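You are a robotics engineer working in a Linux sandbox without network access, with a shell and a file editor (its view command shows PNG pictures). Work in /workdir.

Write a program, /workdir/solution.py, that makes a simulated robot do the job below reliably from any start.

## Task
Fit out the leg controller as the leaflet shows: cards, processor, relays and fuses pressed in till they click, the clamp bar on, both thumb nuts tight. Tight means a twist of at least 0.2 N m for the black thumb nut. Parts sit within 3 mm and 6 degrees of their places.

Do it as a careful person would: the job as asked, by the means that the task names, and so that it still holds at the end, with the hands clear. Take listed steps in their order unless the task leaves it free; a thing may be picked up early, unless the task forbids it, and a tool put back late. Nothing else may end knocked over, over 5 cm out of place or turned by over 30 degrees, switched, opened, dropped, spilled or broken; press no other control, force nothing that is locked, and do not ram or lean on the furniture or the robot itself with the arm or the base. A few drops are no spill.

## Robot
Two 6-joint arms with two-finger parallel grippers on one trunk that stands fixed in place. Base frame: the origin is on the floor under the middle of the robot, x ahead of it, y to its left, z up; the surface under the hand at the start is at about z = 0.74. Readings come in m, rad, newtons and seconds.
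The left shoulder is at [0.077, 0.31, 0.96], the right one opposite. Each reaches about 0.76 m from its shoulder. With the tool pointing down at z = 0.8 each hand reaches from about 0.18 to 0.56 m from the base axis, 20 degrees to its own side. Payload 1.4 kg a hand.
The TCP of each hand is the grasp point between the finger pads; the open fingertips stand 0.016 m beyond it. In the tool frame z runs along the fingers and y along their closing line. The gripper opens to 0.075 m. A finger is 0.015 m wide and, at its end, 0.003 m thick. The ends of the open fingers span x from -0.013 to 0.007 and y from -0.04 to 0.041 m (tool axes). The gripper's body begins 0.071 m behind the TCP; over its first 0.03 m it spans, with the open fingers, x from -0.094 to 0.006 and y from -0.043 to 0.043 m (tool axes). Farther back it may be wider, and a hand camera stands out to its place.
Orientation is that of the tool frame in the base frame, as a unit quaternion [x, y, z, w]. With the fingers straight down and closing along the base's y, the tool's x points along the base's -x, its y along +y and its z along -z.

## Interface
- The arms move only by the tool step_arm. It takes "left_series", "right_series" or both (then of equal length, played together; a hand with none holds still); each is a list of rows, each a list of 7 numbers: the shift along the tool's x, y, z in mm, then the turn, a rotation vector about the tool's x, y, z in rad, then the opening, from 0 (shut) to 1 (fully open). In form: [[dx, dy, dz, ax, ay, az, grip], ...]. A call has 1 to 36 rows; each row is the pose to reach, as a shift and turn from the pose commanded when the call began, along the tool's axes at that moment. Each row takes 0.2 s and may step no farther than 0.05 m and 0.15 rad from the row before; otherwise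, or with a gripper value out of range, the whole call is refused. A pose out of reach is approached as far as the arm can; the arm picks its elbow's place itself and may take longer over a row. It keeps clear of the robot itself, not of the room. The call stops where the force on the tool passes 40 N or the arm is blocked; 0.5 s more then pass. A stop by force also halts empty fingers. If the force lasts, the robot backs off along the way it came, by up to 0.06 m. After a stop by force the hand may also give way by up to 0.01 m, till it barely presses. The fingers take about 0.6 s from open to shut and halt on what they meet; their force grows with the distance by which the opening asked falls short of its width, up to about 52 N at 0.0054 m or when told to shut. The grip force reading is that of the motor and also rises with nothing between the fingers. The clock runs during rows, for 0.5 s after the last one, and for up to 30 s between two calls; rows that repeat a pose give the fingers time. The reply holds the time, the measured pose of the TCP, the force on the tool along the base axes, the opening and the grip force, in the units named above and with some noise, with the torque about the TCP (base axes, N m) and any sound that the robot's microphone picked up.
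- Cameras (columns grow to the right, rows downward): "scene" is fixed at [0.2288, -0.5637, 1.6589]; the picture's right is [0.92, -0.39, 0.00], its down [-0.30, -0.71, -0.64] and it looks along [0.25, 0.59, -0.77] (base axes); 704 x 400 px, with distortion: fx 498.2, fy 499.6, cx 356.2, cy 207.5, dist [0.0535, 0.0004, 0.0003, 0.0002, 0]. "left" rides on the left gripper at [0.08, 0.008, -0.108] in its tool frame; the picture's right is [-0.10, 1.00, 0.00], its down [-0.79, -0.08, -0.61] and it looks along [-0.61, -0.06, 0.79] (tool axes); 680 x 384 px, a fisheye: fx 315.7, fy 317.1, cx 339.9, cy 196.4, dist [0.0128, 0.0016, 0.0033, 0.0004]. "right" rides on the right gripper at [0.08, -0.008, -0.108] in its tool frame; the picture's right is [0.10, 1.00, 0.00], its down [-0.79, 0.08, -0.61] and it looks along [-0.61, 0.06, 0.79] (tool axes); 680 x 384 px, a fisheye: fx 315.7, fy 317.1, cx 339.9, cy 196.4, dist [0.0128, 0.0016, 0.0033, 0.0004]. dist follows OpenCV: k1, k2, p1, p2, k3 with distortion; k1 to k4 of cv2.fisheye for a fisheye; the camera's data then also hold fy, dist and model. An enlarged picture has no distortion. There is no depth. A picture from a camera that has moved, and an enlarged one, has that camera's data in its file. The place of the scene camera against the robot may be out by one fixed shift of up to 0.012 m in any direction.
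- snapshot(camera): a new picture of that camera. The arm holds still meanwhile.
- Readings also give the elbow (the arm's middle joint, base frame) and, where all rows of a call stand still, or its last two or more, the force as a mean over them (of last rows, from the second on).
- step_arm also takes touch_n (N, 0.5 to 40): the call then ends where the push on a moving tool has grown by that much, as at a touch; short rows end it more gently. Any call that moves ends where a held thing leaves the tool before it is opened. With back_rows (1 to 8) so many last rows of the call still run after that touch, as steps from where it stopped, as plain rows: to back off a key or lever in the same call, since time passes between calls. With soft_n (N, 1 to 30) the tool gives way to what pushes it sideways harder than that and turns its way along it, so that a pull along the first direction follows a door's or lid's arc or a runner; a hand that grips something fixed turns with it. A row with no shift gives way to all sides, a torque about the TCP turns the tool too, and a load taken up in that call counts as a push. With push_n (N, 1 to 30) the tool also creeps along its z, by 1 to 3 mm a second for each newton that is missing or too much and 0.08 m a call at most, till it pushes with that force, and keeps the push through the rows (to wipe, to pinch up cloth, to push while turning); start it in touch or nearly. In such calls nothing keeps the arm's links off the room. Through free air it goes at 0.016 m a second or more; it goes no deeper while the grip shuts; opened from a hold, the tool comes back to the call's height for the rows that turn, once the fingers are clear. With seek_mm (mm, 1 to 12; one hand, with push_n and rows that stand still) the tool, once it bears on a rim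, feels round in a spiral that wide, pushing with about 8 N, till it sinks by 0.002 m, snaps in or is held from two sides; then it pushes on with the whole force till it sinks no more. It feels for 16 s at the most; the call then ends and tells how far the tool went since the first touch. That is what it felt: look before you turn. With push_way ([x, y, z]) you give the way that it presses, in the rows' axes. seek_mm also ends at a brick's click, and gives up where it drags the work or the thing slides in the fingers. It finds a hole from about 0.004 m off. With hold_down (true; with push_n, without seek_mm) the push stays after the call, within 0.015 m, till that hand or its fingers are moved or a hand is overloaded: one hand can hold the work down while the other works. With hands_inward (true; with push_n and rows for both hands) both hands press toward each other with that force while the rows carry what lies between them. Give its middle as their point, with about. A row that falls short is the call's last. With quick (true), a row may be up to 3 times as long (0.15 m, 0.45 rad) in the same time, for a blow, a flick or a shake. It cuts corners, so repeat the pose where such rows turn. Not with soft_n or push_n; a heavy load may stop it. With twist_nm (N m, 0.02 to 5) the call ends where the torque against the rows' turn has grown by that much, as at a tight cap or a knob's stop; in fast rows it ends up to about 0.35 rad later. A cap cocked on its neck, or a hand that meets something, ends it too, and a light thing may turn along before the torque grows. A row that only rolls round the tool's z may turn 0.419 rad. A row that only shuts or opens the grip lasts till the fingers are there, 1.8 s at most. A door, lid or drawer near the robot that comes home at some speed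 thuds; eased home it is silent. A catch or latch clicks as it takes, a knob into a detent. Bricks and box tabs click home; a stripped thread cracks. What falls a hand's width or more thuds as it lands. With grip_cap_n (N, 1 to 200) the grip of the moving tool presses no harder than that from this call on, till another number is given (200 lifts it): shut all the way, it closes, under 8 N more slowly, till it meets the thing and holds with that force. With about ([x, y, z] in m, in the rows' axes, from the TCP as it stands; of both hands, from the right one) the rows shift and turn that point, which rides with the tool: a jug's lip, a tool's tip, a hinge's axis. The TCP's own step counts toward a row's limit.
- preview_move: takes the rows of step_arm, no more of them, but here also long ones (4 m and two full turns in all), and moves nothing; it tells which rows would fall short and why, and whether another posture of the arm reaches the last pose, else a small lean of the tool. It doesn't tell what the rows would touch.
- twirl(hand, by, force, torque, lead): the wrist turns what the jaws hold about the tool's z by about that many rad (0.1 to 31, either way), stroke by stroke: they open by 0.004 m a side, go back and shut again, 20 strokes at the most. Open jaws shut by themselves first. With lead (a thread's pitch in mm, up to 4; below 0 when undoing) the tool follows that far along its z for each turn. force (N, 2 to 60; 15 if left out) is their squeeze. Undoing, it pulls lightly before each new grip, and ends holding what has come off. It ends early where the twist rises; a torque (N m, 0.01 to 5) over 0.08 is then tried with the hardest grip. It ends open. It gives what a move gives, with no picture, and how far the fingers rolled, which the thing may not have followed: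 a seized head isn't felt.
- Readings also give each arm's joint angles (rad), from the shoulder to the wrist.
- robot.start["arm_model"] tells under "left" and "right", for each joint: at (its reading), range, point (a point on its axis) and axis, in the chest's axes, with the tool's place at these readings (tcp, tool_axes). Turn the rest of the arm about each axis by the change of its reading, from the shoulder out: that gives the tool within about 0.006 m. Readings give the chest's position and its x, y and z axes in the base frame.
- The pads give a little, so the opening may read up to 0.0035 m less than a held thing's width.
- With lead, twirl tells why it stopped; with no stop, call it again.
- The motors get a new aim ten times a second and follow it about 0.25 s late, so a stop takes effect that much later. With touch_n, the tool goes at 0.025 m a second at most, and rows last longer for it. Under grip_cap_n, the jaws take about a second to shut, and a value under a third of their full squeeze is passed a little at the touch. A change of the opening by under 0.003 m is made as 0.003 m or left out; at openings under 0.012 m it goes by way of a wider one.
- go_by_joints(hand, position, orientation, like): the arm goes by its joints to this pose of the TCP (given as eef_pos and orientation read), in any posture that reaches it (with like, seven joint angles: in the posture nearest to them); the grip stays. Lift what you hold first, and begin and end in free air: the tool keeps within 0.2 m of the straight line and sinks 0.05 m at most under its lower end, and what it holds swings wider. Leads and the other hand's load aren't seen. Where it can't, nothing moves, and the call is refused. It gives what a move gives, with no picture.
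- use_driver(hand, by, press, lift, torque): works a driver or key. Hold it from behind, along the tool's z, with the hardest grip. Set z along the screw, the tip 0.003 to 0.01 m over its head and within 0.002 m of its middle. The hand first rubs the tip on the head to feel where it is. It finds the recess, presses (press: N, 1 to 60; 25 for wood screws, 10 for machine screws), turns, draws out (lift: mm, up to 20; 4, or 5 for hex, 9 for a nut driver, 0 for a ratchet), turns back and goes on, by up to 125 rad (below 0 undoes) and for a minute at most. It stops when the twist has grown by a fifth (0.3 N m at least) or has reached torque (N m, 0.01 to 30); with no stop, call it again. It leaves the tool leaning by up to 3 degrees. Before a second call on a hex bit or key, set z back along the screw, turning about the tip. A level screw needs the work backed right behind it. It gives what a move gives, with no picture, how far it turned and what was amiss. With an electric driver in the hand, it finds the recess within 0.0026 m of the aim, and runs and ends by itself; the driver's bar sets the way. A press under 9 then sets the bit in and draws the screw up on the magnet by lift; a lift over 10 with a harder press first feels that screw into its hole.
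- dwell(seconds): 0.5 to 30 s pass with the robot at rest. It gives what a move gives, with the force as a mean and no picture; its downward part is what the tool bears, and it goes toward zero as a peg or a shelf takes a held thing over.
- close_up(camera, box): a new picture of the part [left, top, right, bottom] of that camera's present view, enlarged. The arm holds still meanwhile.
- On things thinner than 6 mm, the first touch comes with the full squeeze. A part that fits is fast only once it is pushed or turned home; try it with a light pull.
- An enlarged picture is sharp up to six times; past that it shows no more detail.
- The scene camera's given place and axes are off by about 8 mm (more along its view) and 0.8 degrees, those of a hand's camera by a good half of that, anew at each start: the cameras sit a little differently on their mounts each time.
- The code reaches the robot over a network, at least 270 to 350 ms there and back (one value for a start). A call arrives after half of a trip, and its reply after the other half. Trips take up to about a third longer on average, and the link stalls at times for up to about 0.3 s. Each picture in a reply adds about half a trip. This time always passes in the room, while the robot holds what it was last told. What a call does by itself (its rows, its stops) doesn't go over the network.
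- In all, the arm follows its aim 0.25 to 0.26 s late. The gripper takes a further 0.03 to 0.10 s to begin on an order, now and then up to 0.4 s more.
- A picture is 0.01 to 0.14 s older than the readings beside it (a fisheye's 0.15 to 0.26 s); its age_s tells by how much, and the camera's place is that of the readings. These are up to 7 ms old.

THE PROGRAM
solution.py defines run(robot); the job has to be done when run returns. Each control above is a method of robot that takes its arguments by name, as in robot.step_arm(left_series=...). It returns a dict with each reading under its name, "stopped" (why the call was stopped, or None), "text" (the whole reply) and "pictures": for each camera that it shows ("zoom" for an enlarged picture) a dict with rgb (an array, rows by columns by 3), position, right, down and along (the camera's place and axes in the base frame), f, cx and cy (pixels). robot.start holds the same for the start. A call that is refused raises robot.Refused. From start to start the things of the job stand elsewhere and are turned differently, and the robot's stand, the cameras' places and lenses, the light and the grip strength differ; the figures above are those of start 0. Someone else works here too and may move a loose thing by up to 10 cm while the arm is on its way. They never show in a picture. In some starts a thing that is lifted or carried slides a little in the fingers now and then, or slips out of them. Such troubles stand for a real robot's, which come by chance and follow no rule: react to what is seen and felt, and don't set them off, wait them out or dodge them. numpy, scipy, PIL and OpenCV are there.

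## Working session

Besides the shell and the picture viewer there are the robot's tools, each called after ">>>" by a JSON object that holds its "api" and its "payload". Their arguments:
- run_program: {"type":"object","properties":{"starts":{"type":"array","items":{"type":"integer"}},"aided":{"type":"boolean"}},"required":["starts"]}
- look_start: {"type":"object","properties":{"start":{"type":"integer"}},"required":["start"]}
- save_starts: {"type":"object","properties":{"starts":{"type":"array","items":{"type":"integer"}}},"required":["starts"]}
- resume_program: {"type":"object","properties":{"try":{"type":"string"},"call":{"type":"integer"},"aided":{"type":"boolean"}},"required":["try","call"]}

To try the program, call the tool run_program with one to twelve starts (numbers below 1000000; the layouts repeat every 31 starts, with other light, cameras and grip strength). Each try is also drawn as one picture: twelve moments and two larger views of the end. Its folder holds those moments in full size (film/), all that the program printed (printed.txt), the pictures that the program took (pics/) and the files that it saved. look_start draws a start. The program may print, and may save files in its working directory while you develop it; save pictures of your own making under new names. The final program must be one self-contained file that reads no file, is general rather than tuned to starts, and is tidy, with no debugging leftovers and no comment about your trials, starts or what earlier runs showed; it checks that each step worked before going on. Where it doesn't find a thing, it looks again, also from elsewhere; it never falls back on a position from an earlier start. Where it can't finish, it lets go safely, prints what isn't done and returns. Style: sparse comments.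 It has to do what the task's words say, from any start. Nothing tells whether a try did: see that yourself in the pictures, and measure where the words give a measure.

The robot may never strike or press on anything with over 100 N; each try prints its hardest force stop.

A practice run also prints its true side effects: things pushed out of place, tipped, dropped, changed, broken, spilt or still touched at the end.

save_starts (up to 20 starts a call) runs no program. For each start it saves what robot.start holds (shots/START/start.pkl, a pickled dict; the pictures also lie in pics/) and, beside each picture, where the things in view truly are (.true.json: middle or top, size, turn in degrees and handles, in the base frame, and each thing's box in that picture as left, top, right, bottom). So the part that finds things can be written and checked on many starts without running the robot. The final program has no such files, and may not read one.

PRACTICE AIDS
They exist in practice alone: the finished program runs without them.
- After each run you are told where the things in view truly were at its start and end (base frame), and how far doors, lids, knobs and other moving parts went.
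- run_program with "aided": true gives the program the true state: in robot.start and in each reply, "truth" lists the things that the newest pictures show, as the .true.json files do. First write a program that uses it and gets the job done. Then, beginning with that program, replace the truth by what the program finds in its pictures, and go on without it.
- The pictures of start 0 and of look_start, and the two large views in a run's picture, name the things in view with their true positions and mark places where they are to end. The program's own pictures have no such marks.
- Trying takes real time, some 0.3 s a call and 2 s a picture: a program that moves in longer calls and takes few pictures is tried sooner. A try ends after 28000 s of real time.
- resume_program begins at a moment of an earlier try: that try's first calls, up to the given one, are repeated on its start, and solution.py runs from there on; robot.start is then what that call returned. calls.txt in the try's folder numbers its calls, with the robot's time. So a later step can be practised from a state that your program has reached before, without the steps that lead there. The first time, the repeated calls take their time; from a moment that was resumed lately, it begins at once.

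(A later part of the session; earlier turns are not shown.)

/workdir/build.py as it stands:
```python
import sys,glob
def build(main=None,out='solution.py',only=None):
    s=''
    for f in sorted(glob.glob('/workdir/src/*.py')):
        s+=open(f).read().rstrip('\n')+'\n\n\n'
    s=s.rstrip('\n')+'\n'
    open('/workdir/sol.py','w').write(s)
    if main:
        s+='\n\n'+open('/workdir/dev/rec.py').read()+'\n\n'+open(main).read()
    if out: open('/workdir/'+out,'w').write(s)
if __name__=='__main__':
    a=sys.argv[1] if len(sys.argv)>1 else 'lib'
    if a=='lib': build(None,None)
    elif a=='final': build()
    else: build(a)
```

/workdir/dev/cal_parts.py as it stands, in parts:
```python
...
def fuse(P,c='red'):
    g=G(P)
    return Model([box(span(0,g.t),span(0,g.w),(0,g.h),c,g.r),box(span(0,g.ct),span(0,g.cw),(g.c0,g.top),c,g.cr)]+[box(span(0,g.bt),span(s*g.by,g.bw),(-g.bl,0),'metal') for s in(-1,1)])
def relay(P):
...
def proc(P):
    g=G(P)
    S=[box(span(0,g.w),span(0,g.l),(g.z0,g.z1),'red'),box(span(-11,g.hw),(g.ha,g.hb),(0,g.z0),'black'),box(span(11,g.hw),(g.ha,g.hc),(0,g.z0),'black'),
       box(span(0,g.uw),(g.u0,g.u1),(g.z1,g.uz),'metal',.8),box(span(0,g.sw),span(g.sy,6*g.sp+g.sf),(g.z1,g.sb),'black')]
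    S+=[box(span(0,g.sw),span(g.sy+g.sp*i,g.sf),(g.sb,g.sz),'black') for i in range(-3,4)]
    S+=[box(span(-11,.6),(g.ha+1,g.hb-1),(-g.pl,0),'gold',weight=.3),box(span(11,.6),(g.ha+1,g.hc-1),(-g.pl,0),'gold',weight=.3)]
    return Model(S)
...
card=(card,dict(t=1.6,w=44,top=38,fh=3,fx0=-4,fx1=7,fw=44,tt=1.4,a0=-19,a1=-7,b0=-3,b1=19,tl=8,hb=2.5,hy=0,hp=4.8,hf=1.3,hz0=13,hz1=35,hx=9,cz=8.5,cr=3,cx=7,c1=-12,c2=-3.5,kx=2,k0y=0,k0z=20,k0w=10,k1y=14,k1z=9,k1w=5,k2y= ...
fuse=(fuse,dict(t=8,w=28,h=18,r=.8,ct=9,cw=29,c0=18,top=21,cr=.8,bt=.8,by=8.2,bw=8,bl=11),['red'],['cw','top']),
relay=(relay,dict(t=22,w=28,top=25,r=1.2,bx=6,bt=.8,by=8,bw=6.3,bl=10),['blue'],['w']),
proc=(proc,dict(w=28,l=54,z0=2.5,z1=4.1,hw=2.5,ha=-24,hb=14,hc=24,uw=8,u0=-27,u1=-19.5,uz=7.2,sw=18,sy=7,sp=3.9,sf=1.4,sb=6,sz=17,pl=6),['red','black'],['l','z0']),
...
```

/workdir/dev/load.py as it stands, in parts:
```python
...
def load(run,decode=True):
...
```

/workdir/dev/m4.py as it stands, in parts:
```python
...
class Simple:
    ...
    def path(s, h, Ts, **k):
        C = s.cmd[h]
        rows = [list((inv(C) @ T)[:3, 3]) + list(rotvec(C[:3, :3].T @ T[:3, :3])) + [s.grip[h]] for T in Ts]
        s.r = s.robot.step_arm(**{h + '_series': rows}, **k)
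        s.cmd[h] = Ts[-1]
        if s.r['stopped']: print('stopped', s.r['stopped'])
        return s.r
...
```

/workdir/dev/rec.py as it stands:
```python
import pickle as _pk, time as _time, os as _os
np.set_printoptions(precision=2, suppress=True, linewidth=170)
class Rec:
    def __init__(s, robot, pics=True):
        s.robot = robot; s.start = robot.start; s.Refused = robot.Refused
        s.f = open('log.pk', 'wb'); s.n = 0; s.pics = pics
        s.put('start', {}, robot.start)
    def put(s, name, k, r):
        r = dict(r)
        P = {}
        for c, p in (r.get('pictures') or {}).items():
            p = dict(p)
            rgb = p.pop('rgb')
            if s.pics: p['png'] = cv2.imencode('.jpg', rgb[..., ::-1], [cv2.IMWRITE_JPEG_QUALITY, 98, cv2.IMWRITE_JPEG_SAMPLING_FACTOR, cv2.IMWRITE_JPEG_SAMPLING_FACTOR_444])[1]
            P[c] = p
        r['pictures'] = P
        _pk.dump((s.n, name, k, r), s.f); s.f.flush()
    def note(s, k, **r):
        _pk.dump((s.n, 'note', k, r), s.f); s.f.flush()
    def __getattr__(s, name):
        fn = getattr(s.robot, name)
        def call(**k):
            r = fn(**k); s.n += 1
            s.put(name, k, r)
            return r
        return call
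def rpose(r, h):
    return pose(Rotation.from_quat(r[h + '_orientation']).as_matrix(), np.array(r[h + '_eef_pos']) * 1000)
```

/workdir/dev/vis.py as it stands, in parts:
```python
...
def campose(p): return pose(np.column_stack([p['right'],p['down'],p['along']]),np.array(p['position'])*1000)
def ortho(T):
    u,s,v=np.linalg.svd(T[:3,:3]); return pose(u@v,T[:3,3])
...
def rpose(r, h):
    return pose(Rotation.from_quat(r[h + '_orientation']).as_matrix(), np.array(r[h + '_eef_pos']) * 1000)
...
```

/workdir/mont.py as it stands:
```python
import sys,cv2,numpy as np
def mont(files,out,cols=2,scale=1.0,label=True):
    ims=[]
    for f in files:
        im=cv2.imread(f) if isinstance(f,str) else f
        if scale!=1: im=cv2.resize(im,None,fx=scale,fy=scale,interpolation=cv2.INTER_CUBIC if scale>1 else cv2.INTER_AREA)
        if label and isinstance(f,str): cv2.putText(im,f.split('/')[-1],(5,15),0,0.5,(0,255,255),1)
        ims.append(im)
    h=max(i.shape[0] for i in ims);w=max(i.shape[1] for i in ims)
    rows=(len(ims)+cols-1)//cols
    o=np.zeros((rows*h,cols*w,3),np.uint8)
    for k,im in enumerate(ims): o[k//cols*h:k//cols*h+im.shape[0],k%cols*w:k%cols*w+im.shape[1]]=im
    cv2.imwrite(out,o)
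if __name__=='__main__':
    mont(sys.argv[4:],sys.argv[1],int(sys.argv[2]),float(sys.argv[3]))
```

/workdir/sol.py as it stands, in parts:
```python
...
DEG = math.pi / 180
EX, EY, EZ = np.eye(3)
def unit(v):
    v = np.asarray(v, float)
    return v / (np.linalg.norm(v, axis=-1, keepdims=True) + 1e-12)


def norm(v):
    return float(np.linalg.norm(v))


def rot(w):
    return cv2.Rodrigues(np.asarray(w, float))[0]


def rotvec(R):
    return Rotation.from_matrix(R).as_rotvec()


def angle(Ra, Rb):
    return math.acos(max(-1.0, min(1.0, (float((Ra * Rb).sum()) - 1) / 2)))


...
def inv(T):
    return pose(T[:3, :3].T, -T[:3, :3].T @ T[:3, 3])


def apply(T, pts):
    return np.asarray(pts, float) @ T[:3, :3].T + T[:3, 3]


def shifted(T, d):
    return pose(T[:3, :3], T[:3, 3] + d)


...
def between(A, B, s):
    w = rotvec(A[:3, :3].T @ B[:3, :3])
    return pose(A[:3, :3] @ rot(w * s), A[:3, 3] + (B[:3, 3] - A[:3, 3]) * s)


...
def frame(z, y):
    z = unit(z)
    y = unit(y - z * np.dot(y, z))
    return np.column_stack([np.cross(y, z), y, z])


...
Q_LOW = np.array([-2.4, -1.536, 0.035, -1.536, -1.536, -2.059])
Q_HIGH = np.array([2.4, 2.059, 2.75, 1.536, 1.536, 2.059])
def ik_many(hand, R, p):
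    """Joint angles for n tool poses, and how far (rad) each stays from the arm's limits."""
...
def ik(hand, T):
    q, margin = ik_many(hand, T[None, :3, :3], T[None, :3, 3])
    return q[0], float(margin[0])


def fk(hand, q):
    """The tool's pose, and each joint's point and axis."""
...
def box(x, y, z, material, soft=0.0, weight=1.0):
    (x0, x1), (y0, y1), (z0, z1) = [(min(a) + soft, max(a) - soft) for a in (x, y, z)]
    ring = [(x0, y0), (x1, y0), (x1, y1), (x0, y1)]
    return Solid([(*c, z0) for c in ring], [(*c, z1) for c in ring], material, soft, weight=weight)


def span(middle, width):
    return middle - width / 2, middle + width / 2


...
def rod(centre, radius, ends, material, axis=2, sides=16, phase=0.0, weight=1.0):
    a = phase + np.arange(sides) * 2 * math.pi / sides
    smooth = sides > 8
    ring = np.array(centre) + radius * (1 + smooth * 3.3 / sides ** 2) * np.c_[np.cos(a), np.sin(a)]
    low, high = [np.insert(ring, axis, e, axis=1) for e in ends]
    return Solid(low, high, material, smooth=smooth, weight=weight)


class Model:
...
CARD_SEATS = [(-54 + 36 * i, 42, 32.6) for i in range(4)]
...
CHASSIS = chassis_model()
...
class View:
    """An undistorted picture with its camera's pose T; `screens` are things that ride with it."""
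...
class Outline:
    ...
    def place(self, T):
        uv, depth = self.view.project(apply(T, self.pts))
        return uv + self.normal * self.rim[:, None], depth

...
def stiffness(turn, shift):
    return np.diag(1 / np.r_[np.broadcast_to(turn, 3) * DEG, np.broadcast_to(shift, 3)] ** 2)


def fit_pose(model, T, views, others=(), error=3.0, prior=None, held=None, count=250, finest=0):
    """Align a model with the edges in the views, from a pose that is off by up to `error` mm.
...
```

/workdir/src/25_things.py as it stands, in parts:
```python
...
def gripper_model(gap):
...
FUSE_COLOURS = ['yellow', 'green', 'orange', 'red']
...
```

View /workdir/tmp/a.png

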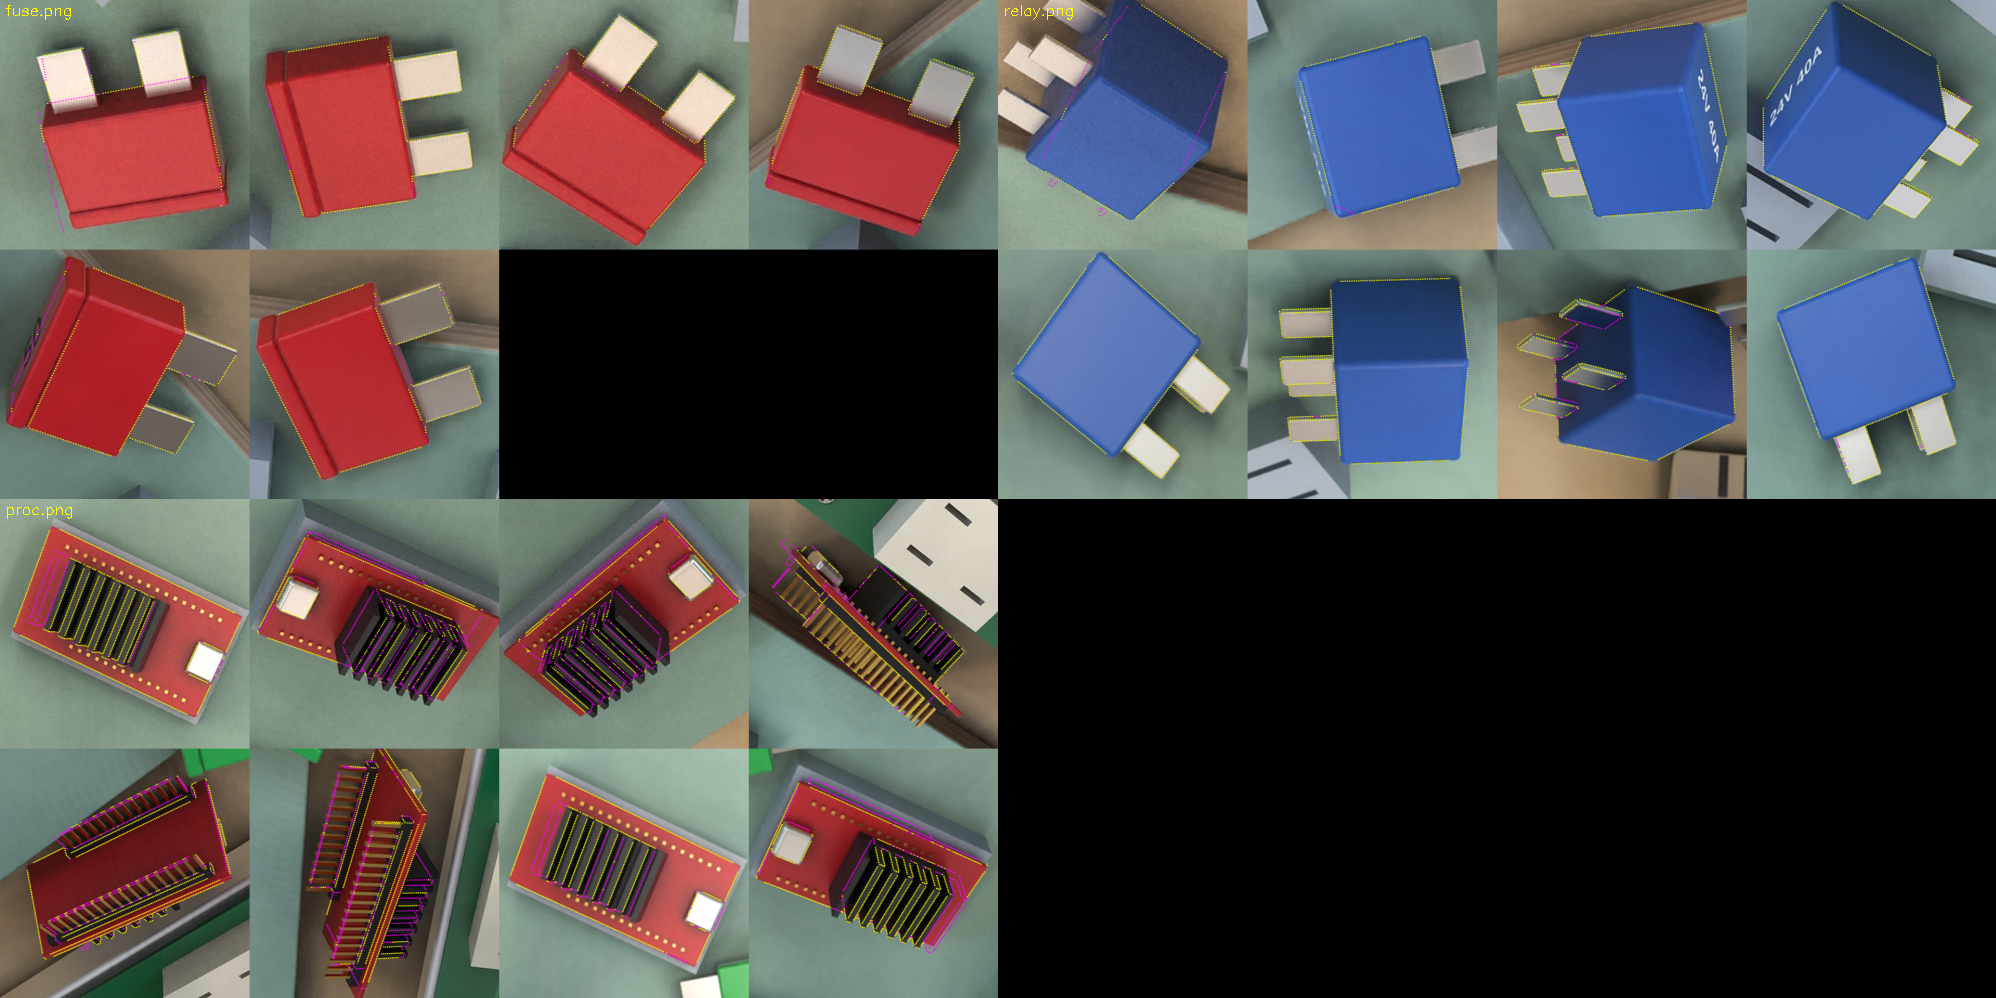

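```bash
cd /workdir && export OMP_NUM_THREADS=1 OPENBLAS_NUM_THREADS=1 && rm -f tmp/fuse.pk && python3 - <<'E'
import pickle
P=pickle.load(open('tmp/proc.pk','rb'));P['sy']=4;P['sz']=18;P['sb']=6.5;pickle.dump(P,open('tmp/proc.pk','wb'))
E
sed -i "s/\['cw','top'\]/['cw','r','cr','bt','c0']/; s/t=8,w=28,h=18,r=.8,ct=9,cw=29,c0=18,top=21,cr=.8/t=8,w=28,h=18,r=.7,ct=9,cw=29,c0=18,top=21,cr=.6/; s/(0,g.h),c,g.r)/(0,g.c0+2),c,g.r)/; s/'cw','r','cr','bt','c0'/'cw','r','cr','bt','h'/" dev/cal_parts.py
python3 -m dev.cal_parts fuse .45 5 | tail -2; cp tmp/a.png tmp/fuse.png;  python3 -m dev.cal_parts proc .25 6 | tail -2; cp tmp/a.png tmp/proc.png; python3 mont.py tmp/a.png 1 .75 tmp/fuse.png tmp/proc.png
```

```text
9 [0.62 0.36] 0.03180789438869515
t=8.36, w=28.79, ct=9.49, c0=17.77?, top=21.07, by=8.22, bw=7.69, bl=10.66
9 [0.42 0.24] 0.06721997342875766
w=28.02, z1=3.98, hw=2.54, ha=-23.62, hb=13.45, hc=21.70, uw=8.56, u0=-27.02, u1=-19.71, uz=7.51, sw=18.00, sy=4.05, sp=4.07, sf=1.60, sb=6.68, sz=15.96, pl=6.98
```

View /workdir/tmp/a.png

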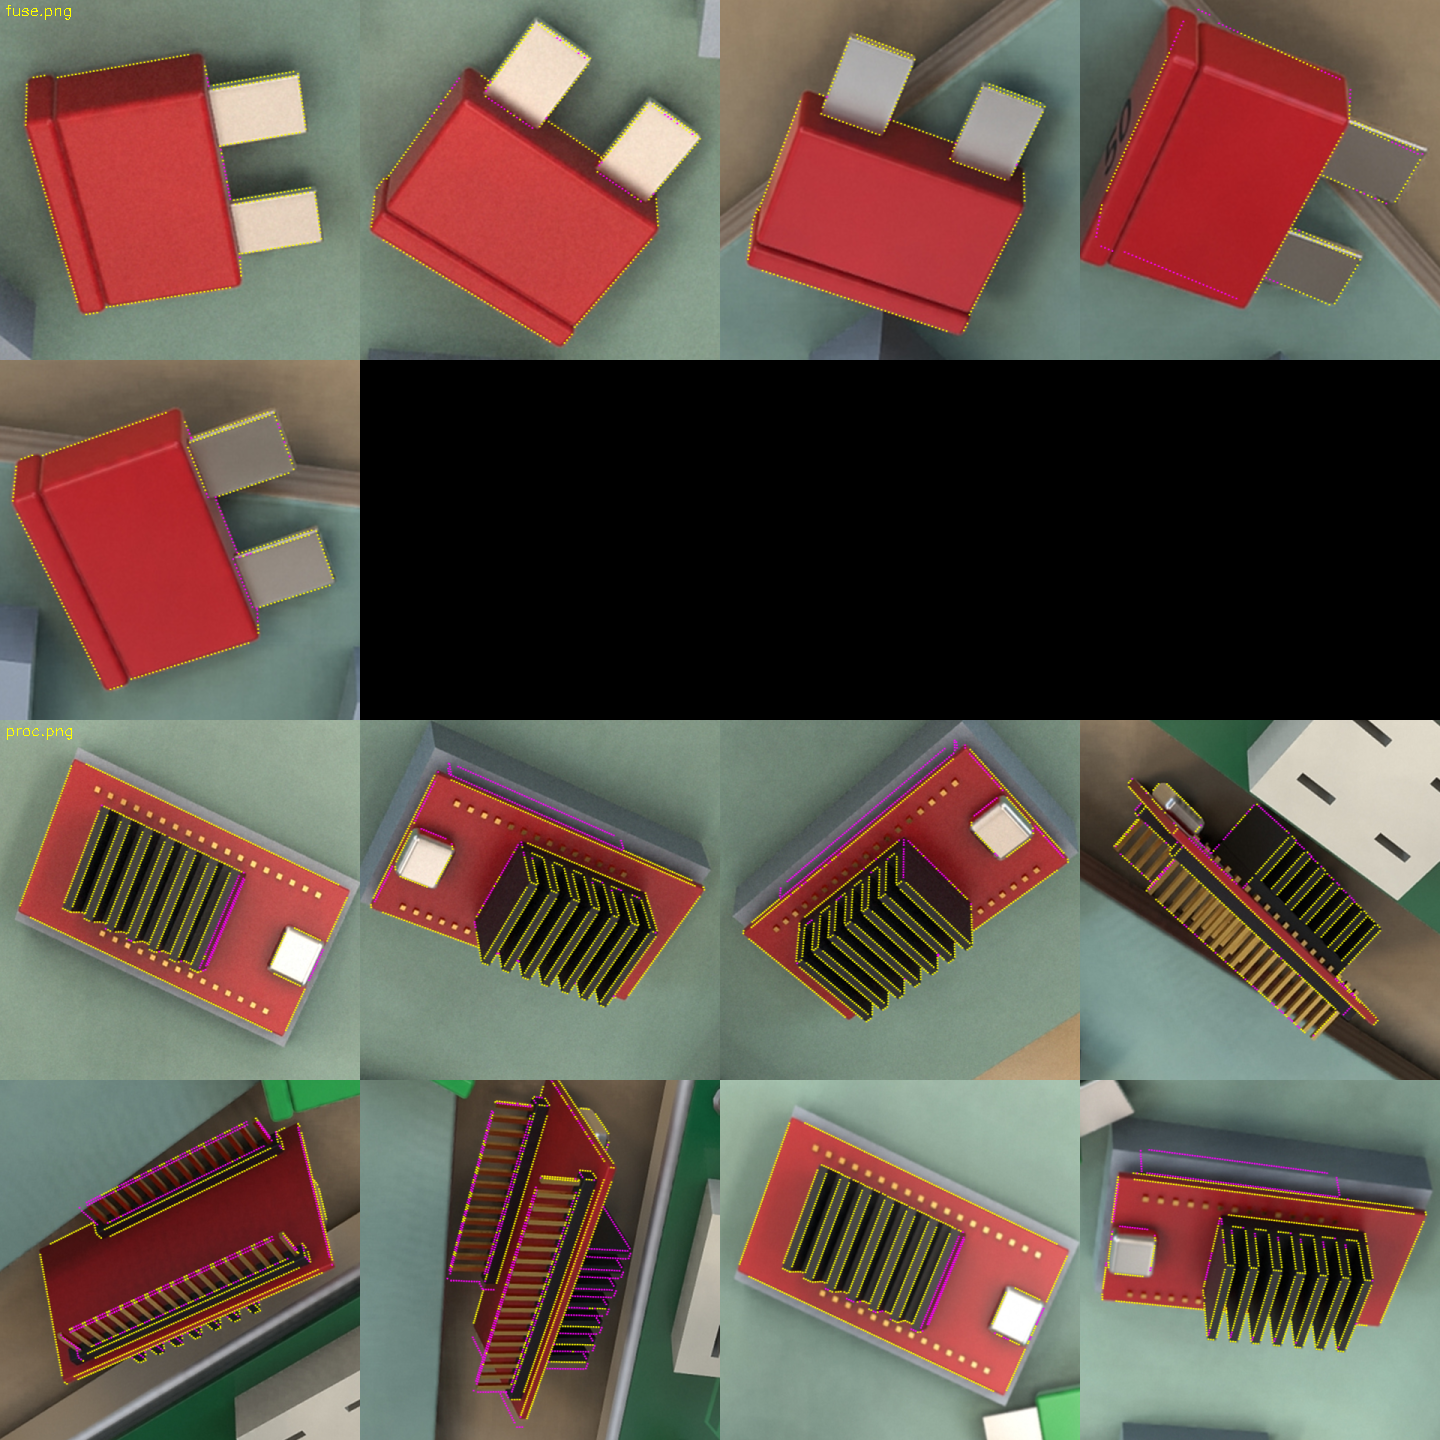

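```bash
cd /workdir && cat >> src/25_things.py <<'E'


def card_model():
    solids = [box(span(0, 1.55), (-22, 22), (3.8, 38), 'purple'), box((-3.92, 6.92), (-22, 22), (0, 3.8), 'purple'),
              box(span(0, 1.55), (-19, -7.1), (-7.55, 0), 'gold'), box(span(0, 1.55), (-2.9, 19), (-7.55, 0), 'gold'),
              box((0.78, 3.1), span(0, 30.2), (13, 36), 'metal')]
    solids += [box((3.1, 9.04), span(4.785 * i, 1.5), (13, 36), 'metal') for i in range(-3, 4)]
    solids += [rod((y, 8.4), 3.1, (0.78, 6.7), 'black', axis=0, sides=12) for y in (-13, -4)]
    solids += [box((-2.04, -0.78), span(y, w), span(z, w), 'black')
               for y, z, w in ((0, 22, 10), (13, 10, 5), (-14, 10, 5), (14, 30, 4))]
    return Model(solids)


def processor_model():
    solids = [box((-14, 14), (-27, 27), (2.5, 4), 'red'), box(span(0, 8.5), (-27, -19.7), (4, 7.5), 'metal', 0.8),
              box((-9, 9), span(4, 26), (4, 6.7), 'black')]
    solids += [box((-9, 9), span(4.03 + 4.07 * i, 1.6), (6.7, 16), 'black') for i in range(-3, 4)]
    for x, end in ((-11, 13.4), (11, 23.5)):
        solids += [box(span(x, 2.54), (-23.6, end), (0, 2.5), 'black'),
                   box(span(x, 0.6), (-22.6, end - 1), (-7, 0), 'gold', weight=0.3)]
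    return Model(solids)


def relay_model():
    return Model([box(span(0, 22.1), span(0, 28), (0, 25), 'blue', 1.05)] +
                 [box(span(x, 0.85), span(y, 6.2), (-10, 0), 'metal') for x in (-6, 6) for y in (-8, 8)])


def fuse_model(colour):
    return Model([box(span(0, 8.4), span(0, 28.8), (0, 19.5), colour, 0.7),
                  box(span(0, 9.4), span(0, 29), (17.8, 21), colour, 0.6)] +
                 [box(span(0, 0.8), span(y, 7.8), (-10.8, 0), 'metal') for y in (-8.2, 8.2)])


CARD, PROCESSOR, RELAY = card_model(), processor_model(), relay_model()
FUSES = {colour: fuse_model(colour) for colour in FUSE_COLOURS}
E
cat > src/40_arm.py <<'E'
# ---------------------------------------------------------------- the arms

HANDS = ('left', 'right')
SIDE = {'left': 1, 'right': -1}
DOWN = np.diag([-1.0, 1.0, -1.0])
FULL_GAP = 75.0
BASE_PLAY = 0.15 * DEG


def camera_pose(picture):
    u, _, v = np.linalg.svd(np.column_stack([picture['right'], picture['down'], picture['along']]))
    return pose(u @ v, np.array(picture['position']) * 1000)


def tool_pose(reply, hand):
    return pose(Rotation.from_quat(reply[hand + '_orientation']).as_matrix(),
                np.array(reply[hand + '_eef_pos']) * 1000)


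class Estimate:
    """A Kalman filter over both arms' errors and the chassis's place.

    Per arm: joint offsets, a shift of the whole arm, a shift of the tool, and the joints' passing play.
    """
    OFFSET, SHIFT, TOOL, PLAY = slice(0, 6), slice(6, 9), slice(9, 12), slice(12, 18)
    PLAY_SD = np.array([0.1, 0.15, 0.25, 0.25, 0.15, 0.12]) * DEG

    def __init__(self):
        arm = np.r_[np.array([1, 1.2, 1.2, 3, 2, 4]) * DEG, 10, 10, 5, 1, 0.5, 1, self.PLAY_SD]
        self.x = np.zeros(39)
        self.P = np.diag(np.r_[arm, arm, 1 * DEG, 5, 5] ** 2)
        self.chassis_start = None

    @staticmethod
    def first(hand):
        return 18 * HANDS.index(hand)

    def of(self, hand):
        return self.x[self.first(hand):][:18]

    @property
    def chassis(self):
        T = self.chassis_start
        return pose(rot(EZ * self.x[36]) @ T[:3, :3], T[:3, 3] + [self.x[37], self.x[38], 0])

    def moved(self, hand, change):
        """The joints' play is partly new after a move."""
        i = self.first(hand) + np.arange(12, 18)
        keep = np.exp(-(np.abs(change) + 0.002) / 0.03)
        self.x[i] *= keep
        self.P[i] *= keep[:, None]
        self.P[:, i] *= keep
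        self.P[i, i] += self.PLAY_SD ** 2 * (1 - keep ** 2)

    def loosen_chassis(self, shift, turn):
        self.P[36:, 36:] += np.diag([turn * DEG, shift, shift]) ** 2

    def arm_jacobian(self, hand, q, at):
        T, points, axes = fk(hand, q)
        J = np.zeros((6, 39))
        part = J[:, self.first(hand):][:, :18]
        part[:, self.OFFSET] = part[:, self.PLAY] = np.vstack([axes.T, np.cross(axes, at - points).T])
        part[3:, self.SHIFT], part[3:, self.TOOL] = np.eye(3), T[:3, :3]
        return J

    def chassis_jacobian(self, at):
        J = np.zeros((6, 39))
        J[2, 36], J[3:, 36] = 1, np.cross(EZ, at - self.chassis[:3, 3])
        J[3, 37] = J[4, 38] = 1
        return J

    def update(self, J, error, noise, limit=np.inf):
        S = J @ self.P @ J.T + noise
        surprise = float(error @ np.linalg.solve(S, error))
        if surprise < limit:
            K = self.P @ J.T @ np.linalg.inv(S)
            self.x += K @ error
            self.P -= K @ S @ K.T
            self.P = (self.P + self.P.T) / 2
        return surprise


class Arm:
    def __init__(self, robot, hand, estimate):
        self.robot, self.hand, self.estimate = robot, hand, estimate
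        self.reading = self.aim = tool_pose(robot.start, hand)
        self.q = ik(hand, self.reading)[0]
        self.slack = 0.0
        self.mount = self.given_mount = inv(self.reading) @ camera_pose(robot.start['pictures'][hand])
        self.take(robot.start)
        self.opening = min(self.gap, FULL_GAP)
        self.load = []
        self.gain = (1, 1, 1)

    def take(self, reply):
        self.reply = reply
        self.gap = reply[self.hand + '_finger_gap'] * 1000
        self.force = np.array(reply.get(self.hand + '_mean force', reply[self.hand + '_contact_force']))
        self.note(tool_pose(reply, self.hand))

    def note(self, reading):
        q = ik(self.hand, reading)[0]
        self.slack = float(np.clip(self.slack - (q[0] - self.q[0]), -BASE_PLAY, BASE_PLAY))
        self.reading, self.q = reading, q

    def joint_error(self):
        x = self.estimate.of(self.hand)
        return x[Estimate.OFFSET] + x[Estimate.PLAY] + [self.slack, 0, 0, 0, 0, 0]

    @property
    def pose(self):
        """Where the tool truly is."""
        x = self.estimate.of(self.hand)
        T = fk(self.hand, self.q + self.joint_error())[0]
        return shifted(T, x[Estimate.SHIFT] + T[:3, :3] @ x[Estimate.TOOL])

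    def joints(self, R, p):
        """The joint readings that put the tool truly at these poses, and their margins."""
        x = self.estimate.of(self.hand)
        q, margin = ik_many(self.hand, R, p - x[Estimate.SHIFT] - R @ x[Estimate.TOOL])
        q = q - self.joint_error()
        return q, np.minimum(margin, np.minimum(q - Q_LOW, Q_HIGH - q).min(1))

    def joints_at(self, T):
        q, margin = self.joints(T[None, :3, :3], T[None, :3, 3])
        return q[0], float(margin[0])

    def command(self, T):
        return fk(self.hand, self.joints_at(T)[0])[0]

    def rows(self, aims):
        back = inv(self.aim)
        grip = float(np.clip(self.opening / FULL_GAP, 0, 1))
        return [[*map(float, np.r_[(back @ T)[:3, 3], rotvec((back @ T)[:3, :3])]), grip] for T in aims]

    def play(self, aims, **options):
        before = self.q
        reply = self.robot.step_arm(**{self.hand + '_series': self.rows(aims)}, **options)
        self.take(reply)
        self.aim = self.reading if reply['stopped'] or 'push_n' in options else aims[-1]
        self.estimate.moved(self.hand, self.q - before)
        return reply

    def line(self, T, pace=25.0, hold=0, **options):
        """Move straight to the true pose T, `pace` mm a row."""
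        goal = self.command(T)
        n = int(max(norm(goal[:3, 3] - self.aim[:3, 3]) / pace, angle(goal[:3, :3], self.aim[:3, :3]) / 0.12)) + 1
        n = min(n, 36 - hold)
        return self.play([between(self.aim, goal, (i + 1) / n) for i in range(n)] + [goal] * hold, **options)

    def sweep(self, goals):
        """Move joint by joint through the given joint readings."""
        q, aims = ik(self.hand, self.aim)[0], [self.aim]
        for goal in goals:
            for s in np.linspace(0, 1, int(np.abs(goal - q).max() / 0.012) + 2)[1:]:
                T = fk(self.hand, q + (goal - q) * s)[0]
                if norm(T[:3, 3] - aims[-1][:3, 3]) > 32 or angle(T[:3, :3], aims[-1][:3, :3]) > 0.11:
                    aims.append(T)
            q = goal
        aims = aims[1:] + [fk(self.hand, q)[0]]
        for i in range(0, len(aims), 36):
            if self.play(aims[i:i + 36])['stopped']:
                return False
        return True

    def grip(self, opening, **options):
        self.opening = opening
        return self.play([self.aim], **options)

    def screens(self):
        back = inv(self.mount)
        return [(gripper_model(round(self.gap * 2) / 2), back)]

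    def look(self, point=None, half=190):
        """An enlarged picture round a point, 2 x `half` pixels of the fisheye wide."""
        uv = np.array([340.0, 194.0])
        if point is not None:
            v = apply(inv(self.pose @ self.mount), point)
            uv += 316 * math.atan2(math.hypot(v[0], v[1]), v[2]) * unit(v[:2])
        u, v = np.clip(uv, half, [680 - half, 384 - half])
        picture = self.robot.close_up(camera=self.hand, box=[int(c) for c in (u - half, v - half, u + half, v + half)])
        picture = picture['pictures']['zoom']
        reading = self.reading
        given = camera_pose(picture)
        # The picture's own camera place is newer than the last reply's readings.
        self.note(shifted(reading, given[:3, 3] - (reading @ self.given_mount)[:3, 3]))
        lens = pose((reading @ self.given_mount)[:3, :3].T @ given[:3, :3])
        view = View(picture, self.pose @ self.mount @ lens, self.gain,
                    [(m, inv(lens) @ T) for m, T in self.screens()])
        view.arm, view.lens = self, lens
        return view

    def calibrate(self):
        """Find where the camera truly sits by looking at the open fingers."""
        view = self.look()
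        view.T, view.screens = self.mount @ view.lens, []
        fit = fit_pose(gripper_model(round(self.gap, 1)), np.eye(4), [view], error=14, held=stiffness(0.5, 6), count=500)
        if fit.quality > 0.4:
            self.mount = inv(fit.T) @ self.mount
        return fit.quality
E
python3 - <<'E'
import sys; sys.path.insert(0,'/workdir')
from dev.vis import *
L=load('008_start18',False)
st=L[0][3]
print({k:v for k,v in st['pictures']['left'].items() if k not in('png',)})
for n,name,k,r in L[:8]:
    if name=='close_up': print(k,{k:v for k,v in r['pictures']['zoom'].items() if k not in('png',)}, r['text'])
E
```

```text
{'position': array([0.19, 0.46, 1.07]), 'right': array([0.1 , 1.  , 0.01]), 'down': array([ 0.79, -0.08,  0.61]), 'along': array([ 0.6 , -0.05, -0.79]), 'f': 315.7, 'cx': 339.9, 'cy': 196.4, 'fy': 317.1, 'dist': array([0.01, 0.  , 0.  , 0.  ]), 'model': 'fisheye', 'age_s': 0.219}
{'camera': 'left', 'box': [150, 4, 530, 384]} {'position': array([0.19, 0.46, 1.07]), 'right': array([0.1 , 1.  , 0.01]), 'down': array([ 0.79, -0.08,  0.61]), 'along': array([ 0.6 , -0.05, -0.79]), 'f': 428.4, 'cx': 339.6, 'cy': 345.5, 'age_s': 0.203} 1.36 times; it has an f, cx and cy of its own
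{'camera': 'left', 'box': [220, 90, 460, 330]} {'position': array([0.43, 0.09, 0.91]), 'right': array([0.09, 1.  , 0.03]), 'down': array([ 0.53, -0.07,  0.85]), 'along': array([ 0.85, -0.06, -0.53]), 'f': 801.1, 'cx': 339.5, 'cy': 298.0, 'age_s': 0.205} 2.54 times; it has an f, cx and cy of its own
```

```bash
cd /workdir && python3 - <<'E'
from dev.vis import *
np.set_printoptions(precision=6)
L=load('005_start0',False)
st=L[0][3]
M={h:inv(rpose(st,h))@campose(st['pictures'][h]) for h in('left','right')}
print(st['pictures']['left']['along'],st['pictures']['left']['position'])
c=0
for n,name,k,r in L:
    if name=='step_arm': last=r
    if name=='close_up' and k['camera']!='scene' and n>60 and n%3==0:
        p=r['pictures']['zoom'];h=k['camera'];D=inv(M[h])@inv(rpose(last,h))@campose(p)
        print(k['box'],p['f'],p['cx'],p['cy'],(rotvec(ortho(D)[:3,:3])/DEG).round(2),D[:3,3].round(2),p['along'])
E
```

```text
[ 0.6048 -0.0533 -0.7946] [0.1922 0.458  1.0728]
[180, 0, 500, 320] 529.2 339.6 428.6 [ 0.21 -0.01  0.09] [-0.53 -0.66  0.9 ] [ 0.613   0.5304 -0.5857]
[270, 16, 410, 156] 1308.7 339.3 847.7 [ 0.05 -0.16  0.  ] [ 0.15 -0.17  0.22] [ 0.6537  0.4233 -0.6273]
[272, 18, 412, 158] 1313.2 329.6 839.4 [ 0.11 -0.13 -0.02] [ 0.22 -0.5   0.34] [ 0.6522  0.4251 -0.6276]
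[271, 14, 411, 154] 1300.9 334.3 854.8 [ 0.19 -0.03 -0.03] [-0.19  0.19  0.54] [ 0.6097  0.5305 -0.5889]
[271, 15, 411, 155] 1305.3 334.6 851.3 [ 0.01 -0.08 -0.11] [-0.36 -0.12  0.47] [ 0.5751  0.5757 -0.5812]
[267, 18, 407, 158] 1312.1 354.2 839.3 [ 0.07 -0.13 -0.  ] [0.19 0.1  0.51] [ 0.5259  0.623  -0.5789]
[271, 14, 411, 154] 1300.9 334.3 854.8 [-0.03 -0.1   0.12] [ 2.06 -0.45 -1.71] [ 0.5663 -0.5889 -0.5765]
[270, 16, 410, 156] 1308.7 339.3 847.7 [-0.06  0.08  0.01] [0.2  0.06 0.16] [ 0.8934  0.1018 -0.4375]
[273, 19, 413, 159] 1315.5 324.6 835.6 [-0.01 -0.09  0.05] [ 0.79 -0.81 -0.21] [ 0.4754 -0.6656 -0.5752]
[268, 15, 408, 155] 1304.3 349.2 851.2 [ 0.02  0.02 -0.06] [ 0.27 -1.15 -0.59] [ 0.4739 -0.6634 -0.5791]
```

```bash
cd /workdir && python3 - <<'E'
from dev.vis import *
np.set_printoptions(precision=4)
for h in('left','right'):
    M=[]
    for i in range(31):
        st=pickle.load(open(f'shots/{i}/start.pkl','rb'))
        T=inv(rpose(st,h))@ortho(campose(st['pictures'][h]));M.append(np.r_[T[:3,3],rotvec(T[:3,:3])])
    M=np.array(M);print(M.mean(0),M.std(0),np.array([pickle.load(open(f'shots/{i}/start.pkl','rb'))['pictures'][h]['f'] for i in range(8)]))
E
```

```text
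[  79.754     7.5004 -107.3875   -0.4964   -0.5473    1.602 ] [1.196  0.8213 0.7457 0.0013 0.0012 0.001 ] [315.7 315.7 315.7 315.7 315.7 315.7 315.7 315.7]
[  79.8459   -8.0316 -108.264    -0.5335   -0.4838    1.4152] [0.605  0.5861 0.2779 0.0013 0.0013 0.0014] [315.7 315.7 315.7 315.7 315.7 315.7 315.7 315.7]
```

```bash
cd /workdir && python3 - <<'E'
s=open('src/40_arm.py').read()
a=s.index("        picture = picture['pictures']['zoom']");b=s.index("    def calibrate")
s=s[:a]+'''        picture = picture['pictures']['zoom']
        self.given = camera_pose(picture)
        self.note(self.given @ inv(self.given_mount))
        view = View(picture, self.pose @ self.mount, self.gain, self.screens())
        view.arm = self
        return view

'''+s[b:]
s=s.replace("""        view = self.look()
        view.T, view.screens = self.mount @ view.lens, []
""","""        self.play([self.aim] * 6)
        reading = self.reading
        view = self.look()
        self.given_mount = inv(reading) @ self.given
        self.note(reading)
        view.T, view.screens = self.mount, []
""")
s+='''
    def locate(self, view, others=(), error=3.0):
        """Correct the estimate, and the view's pose, by the chassis as the view shows it."""
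        estimate = self.estimate
        known = estimate.chassis
        centre = apply(known, CHASSIS.centre)
        J = estimate.chassis_jacobian(centre) - estimate.arm_jacobian(self.hand, self.q + self.joint_error(), centre)
        held = np.linalg.inv(J @ estimate.P @ J.T * 4)
        fit = fit_pose(CHASSIS, known, [view], others, error, held=held, count=500)
        if fit.quality < 0.4 or fit.seen < 60:
            return fit
        noise = np.linalg.inv(fit.info + held * 1e-3) + np.linalg.inv(stiffness(0.03, 0.05))
        off = np.r_[rotvec(fit.T[:3, :3] @ known[:3, :3].T), fit.centre - centre]
        # The fit was drawn toward the known pose; take that pull out again.
        off += noise @ held @ off
        estimate.update(J, off, noise)
        view.T = self.pose @ self.mount
        return fit
'''
open('src/40_arm.py','w').write(s)
E
cat > dev/x.py <<'E'
def truth_pose(t, model):
    R = rot(EZ * t['yaw'] * DEG)
    return pose(R, np.array(t['centre']) * 1000 - R @ model.centre)
def fmt(T): return f'{T[:3, 3]} {rotvec(T[:3, :3]) / DEG}'
def setup(robot, hands):
    est = Estimate()
    t = [t for t in robot.start['truth'] if 'chassis' in t['name']][0]
    est.chassis_start = pose(rot(EZ * t['yaw'] * DEG), [t['centre'][0] * 1000, t['centre'][1] * 1000, 740])
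    arms = {h: Arm(robot, h, est) for h in HANDS}
    for h in hands:
        a = arms[h]; print('cal', a.calibrate(), fmt(inv(a.given_mount) @ a.mount))
        for k, (p, lean, yaw) in enumerate([((480, SIDE[h] * 110, 930), 15, -20), ((520, SIDE[h] * 60, 880), 25, 0)]):
            a.sweep([a.joints_at(pose(rot(EZ * yaw * DEG * SIDE[h]) @ rot(EY * -lean * DEG) @ DOWN, p))[0]]); a.play([a.aim] * 4)
            v = a.look()
            if k == 0:
                f = max([fit_pose(CHASSIS, shifted(est.chassis, [x, y, 0]), [v], error=14, count=400, finest=1) for x in (-14, 0, 14) for y in (-14, 0, 14)], key=lambda f: f.quality)
                known = est.chassis; c = apply(known, CHASSIS.centre)
                J = est.chassis_jacobian(c) - est.arm_jacobian(h, a.q, c)
                est.update(J, np.r_[rotvec(f.T[:3, :3] @ known[:3, :3].T), f.centre - c], np.linalg.inv(stiffness(.3, 1)))
                v.T = a.pose @ a.mount
            f = a.locate(v, error=8); print('loc', f.quality, f.seen, fmt(inv(est.chassis) @ f.T), est.of(h)[:6] / DEG, est.of(h)[6:9])
    return est, arms
def pick(a, model, T, G, opening):
    for back, err in ((70, 12), (30, 4), (12, 2)):
        a.opening = opening
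        goal = T @ G @ pose(None, [0, 0, -back - 16])
        if back == 70: a.sweep([a.joints_at(shifted(a.pose, [0, 0, 50]))[0], a.joints_at(goal)[0]])
        a.line(goal, hold=4)
        v = a.look(apply(T, model.centre), 80)
        f = fit_pose(model, T, [v], error=err); print('part', round(f.quality, 2), fmt(inv(T) @ f.T)); T = f.T
    a.line(T @ G, pace=8, hold=3)
    v = a.look(apply(T, model.centre), 80); f = fit_pose(model, T, [v], error=3); print('at grasp', f.quality, fmt(inv(f.T @ G) @ a.pose))
    r = a.grip(0); print('gap', a.gap, r[a.hand + '_grasp_force'], r['text'][:80])
    a.line(shifted(a.pose, [0, 0, 60]), pace=10); print('gap', a.gap, a.force)
    T = a.pose @ inv(G); v = a.look(apply(T, model.centre), 80); f = fit_pose(model, T, [v], error=4); print('in hand', f.quality, fmt(inv(f.T @ G) @ a.pose))
    return inv(a.pose) @ f.T
def measure(a, model, H, seat, say=''):
    est = a.estimate
    v = a.look(apply(est.chassis @ seat, [0, 0, 10]), 110)
    c = a.locate(v, [(model, a.pose @ H)])
    f = fit_pose(model, a.pose @ H, [v], [(CHASSIS, est.chassis)], error=2, held=stiffness(1, .7))
    H = inv(a.pose) @ f.T
    D = inv(est.chassis @ seat) @ f.T
    print(say, 'q', round(c.quality, 2), round(f.quality, 2), 'off', fmt(D), 'F', a.force, 'aim-read', a.aim[:3, 3] - a.reading[:3, 3], 'H', H[:3, 3])
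    return H, D
def say(r):
    print('   >>', r['stopped'], [l for l in r['text'].split('\n') if not l.startswith(('left', 'right', 'chest', 'clock'))])
E
cat dev/x.py > dev/m5.py; cat >> dev/m5.py <<'E'
def run(robot):
    robot = Rec(robot); est, arms = setup(robot, ['left']); a = arms['left']
    cards = [truth_pose(t, CARD) for t in robot.start['truth'] if 'card' in t['name'] and 'board' not in t['name'] and t['tilt'] == 0]
    for i, (T, lean, off) in enumerate(zip(cards[::-1], (12, 20, 25), (0, 1.0, 2.5))):
        G = pose(rot(EX * -lean * DEG) @ frame(-EZ, -EX), [3.5, 0, 30])
        print(G, a.joints_at(T @ G))
        H = pick(a, CARD, T, G, 32)
        seat = pose(None, CARD_SEATS[i])
        tool = lambda x, z: est.chassis @ seat @ pose(None, [x, 0, z]) @ inv(H)
        print(a.joints_at(tool(0, 0)))
        a.sweep([a.joints_at(shifted(a.pose, [0, 0, 50]))[0], a.joints_at(tool(0, 90))[0]])
        for z in (40, 16, 11, 10):
            a.line(tool(off, z), pace=10, hold=5); H, D = measure(a, CARD, H, seat, f'z{z}')
        if i == 2:
            r = a.play([a.aim] * 3, push_n=15, seek_mm=4, push_way=list(a.pose[:3, :3].T @ -EZ)); say(r)
            H, D = measure(a, CARD, H, seat, 'seek')
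        else:
          for z in (7, 4, 1, -2, -6, -10, -15, -20):
            r = a.line(tool(off, z), pace=1, hold=3); say(r); H, D = measure(a, CARD, H, seat, f'z{z}')
            if D[2, 3] < .5 or r['stopped']: break
        a.line(a.pose, hold=2); a.grip(32); H, D = measure(a, CARD, H, seat, 'open')
        a.line(a.pose @ pose(None, [0, 0, -60]))
E
python3 build.py dev/m5.py && python3 - <<'E'
from sol import *
G = pose(rot(EX * -20 * DEG) @ frame(-EZ, -EX), [3.5, 0, 30]);print(pose(rot(EZ*-90*DEG))@G)
E
```

```text
[[-9.39692621e-01 -6.12323400e-17 -3.42020143e-01  2.14313190e-16]
 [-5.75395780e-17  1.00000000e+00 -2.09426937e-17 -3.50000000e+00]
 [ 3.42020143e-01  0.00000000e+00 -9.39692621e-01  3.00000000e+01]
 [ 0.00000000e+00  0.00000000e+00  0.00000000e+00  1.00000000e+00]]
```

```bash
cd /workdir && sed -i 's/rot(EX \* -lean \* DEG) @ frame/rot(EX * lean * DEG) @ frame/' dev/m5.py && python3 build.py dev/m5.py
```

```text
(no output)
```

>>> {"api": "run_program", "payload": {"starts": [18], "aided": true}}

```text
start 18: the program ran to its end; ended at 198 s after 117 calls; force stops 1, the hardest at 40 N; side effects: none; picture: runs/009_start18/film.png
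truly, at the start (base frame, m): leg controller chassis middle [0.52, 0.05, 0.785], turned -90.0 degrees; orange clamp bar middle [0.538, 0.33, 0.763], turned -90.0 degrees; purple motor card middle [0.472, 0.411, 0.775], turned -90.0 degrees; purple motor card middle [0.472, 0.355, 0.775], turned -90.0 degrees; purple motor card middle [0.472, 0.299, 0.775], turned -90.0 degrees; purple motor card middle [0.49, 0.206, 0.754], turned -81.0 degrees; yellow blade fuse middle [0.526, -0.346, 0.755], turned -5.0 degrees; green blade fuse middle [0.44, -0.111, 0.755], turned 158.0 degrees; orange blade fuse middle [0.606, -0.226, 0.755], turned 12.0 degrees; red blade fuse middle [0.435, -0.178, 0.755], turned 118.0 degrees; blue power relay middle [0.589, -0.345, 0.762], turned -83.0 degrees; blue power relay middle [0.564, -0.277, 0.762], turned 1.0 degrees; red processor module middle [0.491, -0.088, 0.753], turned 80.0 degrees; black thumb nut middle [0.42, 0.449, 0.749], turned 160.0 degrees; black thumb nut middle [0.592, 0.247, 0.758], turned -105.0 degrees; motor card board middle [0.53, 0.33, 0.753], turned -90.0 degrees
truly, at the end (base frame, m): leg controller chassis middle [0.52, 0.05, 0.785], turned -90.0 degrees; orange clamp bar middle [0.538, 0.33, 0.763], turned -90.0 degrees; purple motor card middle [0.563, 0.044, 0.785], turned -93.0 degrees; purple motor card middle [0.557, 0.085, 0.787], turned -90.0 degrees; purple motor card middle [0.568, 0.088, 0.777], turned -90.0 degrees; purple motor card middle [0.49, 0.206, 0.754], turned -82.0 degrees; yellow blade fuse middle [0.526, -0.346, 0.755], turned -5.0 degrees; green blade fuse middle [0.44, -0.111, 0.755], turned 158.0 degrees; orange blade fuse middle [0.606, -0.226, 0.755], turned 12.0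 degrees; red blade fuse middle [0.435, -0.178, 0.755], turned 118.0 degrees; blue power relay middle [0.589, -0.345, 0.762], turned -83.0 degrees; blue power relay middle [0.564, -0.277, 0.762], turned 1.0 degrees; red processor module middle [0.491, -0.088, 0.753], turned 80.0 degrees; black thumb nut middle [0.42, 0.448, 0.749], turned 160.0 degrees; black thumb nut middle [0.592, 0.247, 0.758], turned -105.0 degrees; fuse and relay board middle [0.53, -0.23, 0.753], turned -90.0 degrees
 -0.13] F [ 0.31 -0.27  5.42] aim-read [  0.73   0.   -15.89] H [ 7.76  3.99 29.16]
   >> None []
z-2 q 0.64 0.64 off [ 1.15 -0.46 16.99] [ 0.45 -0.25 -0.15] F [0.28 0.01 5.51] aim-read [  0.62  -0.15 -18.92] H [ 7.77  3.99 29.15]
   >> None []
z-6 q 0.63 0.62 off [ 1.16 -0.41 16.98] [ 0.48 -0.24 -0.12] F [ 0.08 -0.03  7.36] aim-read [  0.59   0.07 -22.7 ] H [ 7.78  4.02 29.15]
   >> None []
z-10 q 0.64 0.64 off [ 1.23 -0.41 17.01] [ 0.59 -0.35 -0.17] F [-2.89  1.25  8.23] aim-read [  0.59   0.19 -26.41] H [ 7.8   3.98 29.14]
   >> None []
z-15 q 0.63 0.63 off [ 1.24 -0.4  17.05] [ 0.77 -0.4  -0.23] F [-2.58  1.26 10.25] aim-read [  0.48  -0.26 -31.61] H [ 7.82  4.   29.1 ]
   >> None []
z-20 q 0.64 0.62 off [ 1.29 -0.34 17.07] [ 0.81 -0.42 -0.25] F [-4.16  1.59 10.45] aim-read [  0.41  -0.29 -36.81] H [ 7.83  4.   29.09]
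open q 0.61 0.09 off [ 1.91  1.24 17.  ] [ 1.67 -1.35  0.49] F [ 3.94 -1.86  1.62] aim-read [-0.84  1.26 -2.77] H [ 8.04  4.26 28.98]
[[ 0.   -1.    0.    3.5 ]
 [-0.91  0.    0.42  0.  ]
 [-0.42  0.   -0.91 30.  ]
 [ 0.    0.    0.    1.  ]] (array([ 0.28,  0.56,  1.93,  0.18, -0.12,  0.22]), 0.82042679099567)
part 0.8 [-4.44  0.29  2.2 ] [-0.2   0.1   0.04]
part 0.74 [-0.14  0.39 -0.86] [0.06 0.04 0.08]
part 0.71 [ 0.37  0.12 -0.01] [-0.01  0.06  0.02]
at grasp 0.6490661367124142 [ 2.5  -1.16 -2.88] [ 0.31  0.13 -0.  ]
gap 8.6 59.8 clock: 154.8
left_eef_pos: [0.4723, 0.413, 0.7953]
left_orientation: [-0.017, 0.
gap 8.6 [-2.4 -0.4 -2.3]
in hand 0.7023985088036487 [ 1.56 -0.56 -2.69] [ 0.2  -0.1   0.02]
(array([-0.53,  1.11,  0.83,  0.76,  0.21, -0.53]), 0.20450629583316343)
z40 q 0.55 0.74 off [ 1.39 -0.05 40.65] [ 0.11 -0.09 -0.1 ] F [ 4.57 -2.72  0.74] aim-read [ 0.37 -0.94 -2.35] H [11.18  4.15 29.79]
z16 q 0.54 0.73 off [ 1.31 -0.6  16.06] [-0.24  0.12 -0.14] F [ 1.74 -1.09  0.39] aim-read [ 0.45 -1.42  0.01] H [11.21  4.16 29.77]
z11 q 0.52 0.68 off [ 0.63 -2.2   7.58] [-0.53  0.26 -0.23] F [ 2.97 -1.52 -0.13] aim-read [ 1.71 -1.81  3.48] H [11.22  4.12 29.73]
z10 q 0.53 0.64 off [ 0.69 -2.2   7.64] [-0.53  0.27 -0.22] F [-2.11  1.58 -0.28] aim-read [ 1.82 -1.98  2.65] H [11.25  4.15 29.72]
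   >> None ['the left tool went since the first touch: [-0.0002, 0.0, 0.0009]']
seek q 0.54 0.64 off [3.26 2.96 8.16] [ 3.27 -1.14  0.4 ] F [-1.84  0.54  8.71] aim-read [-0.04 -0.35  0.24] H [11.16  4.16 29.82]
open q 0.56 0.07 off [ -1.52  -4.37 -21.43] [ 1.23  2.06 -2.11] F [-2.27  1.1   7.32] aim-read [ 0.19 -0.06  0.14] H [10.44  5.48 29.9 ]
```

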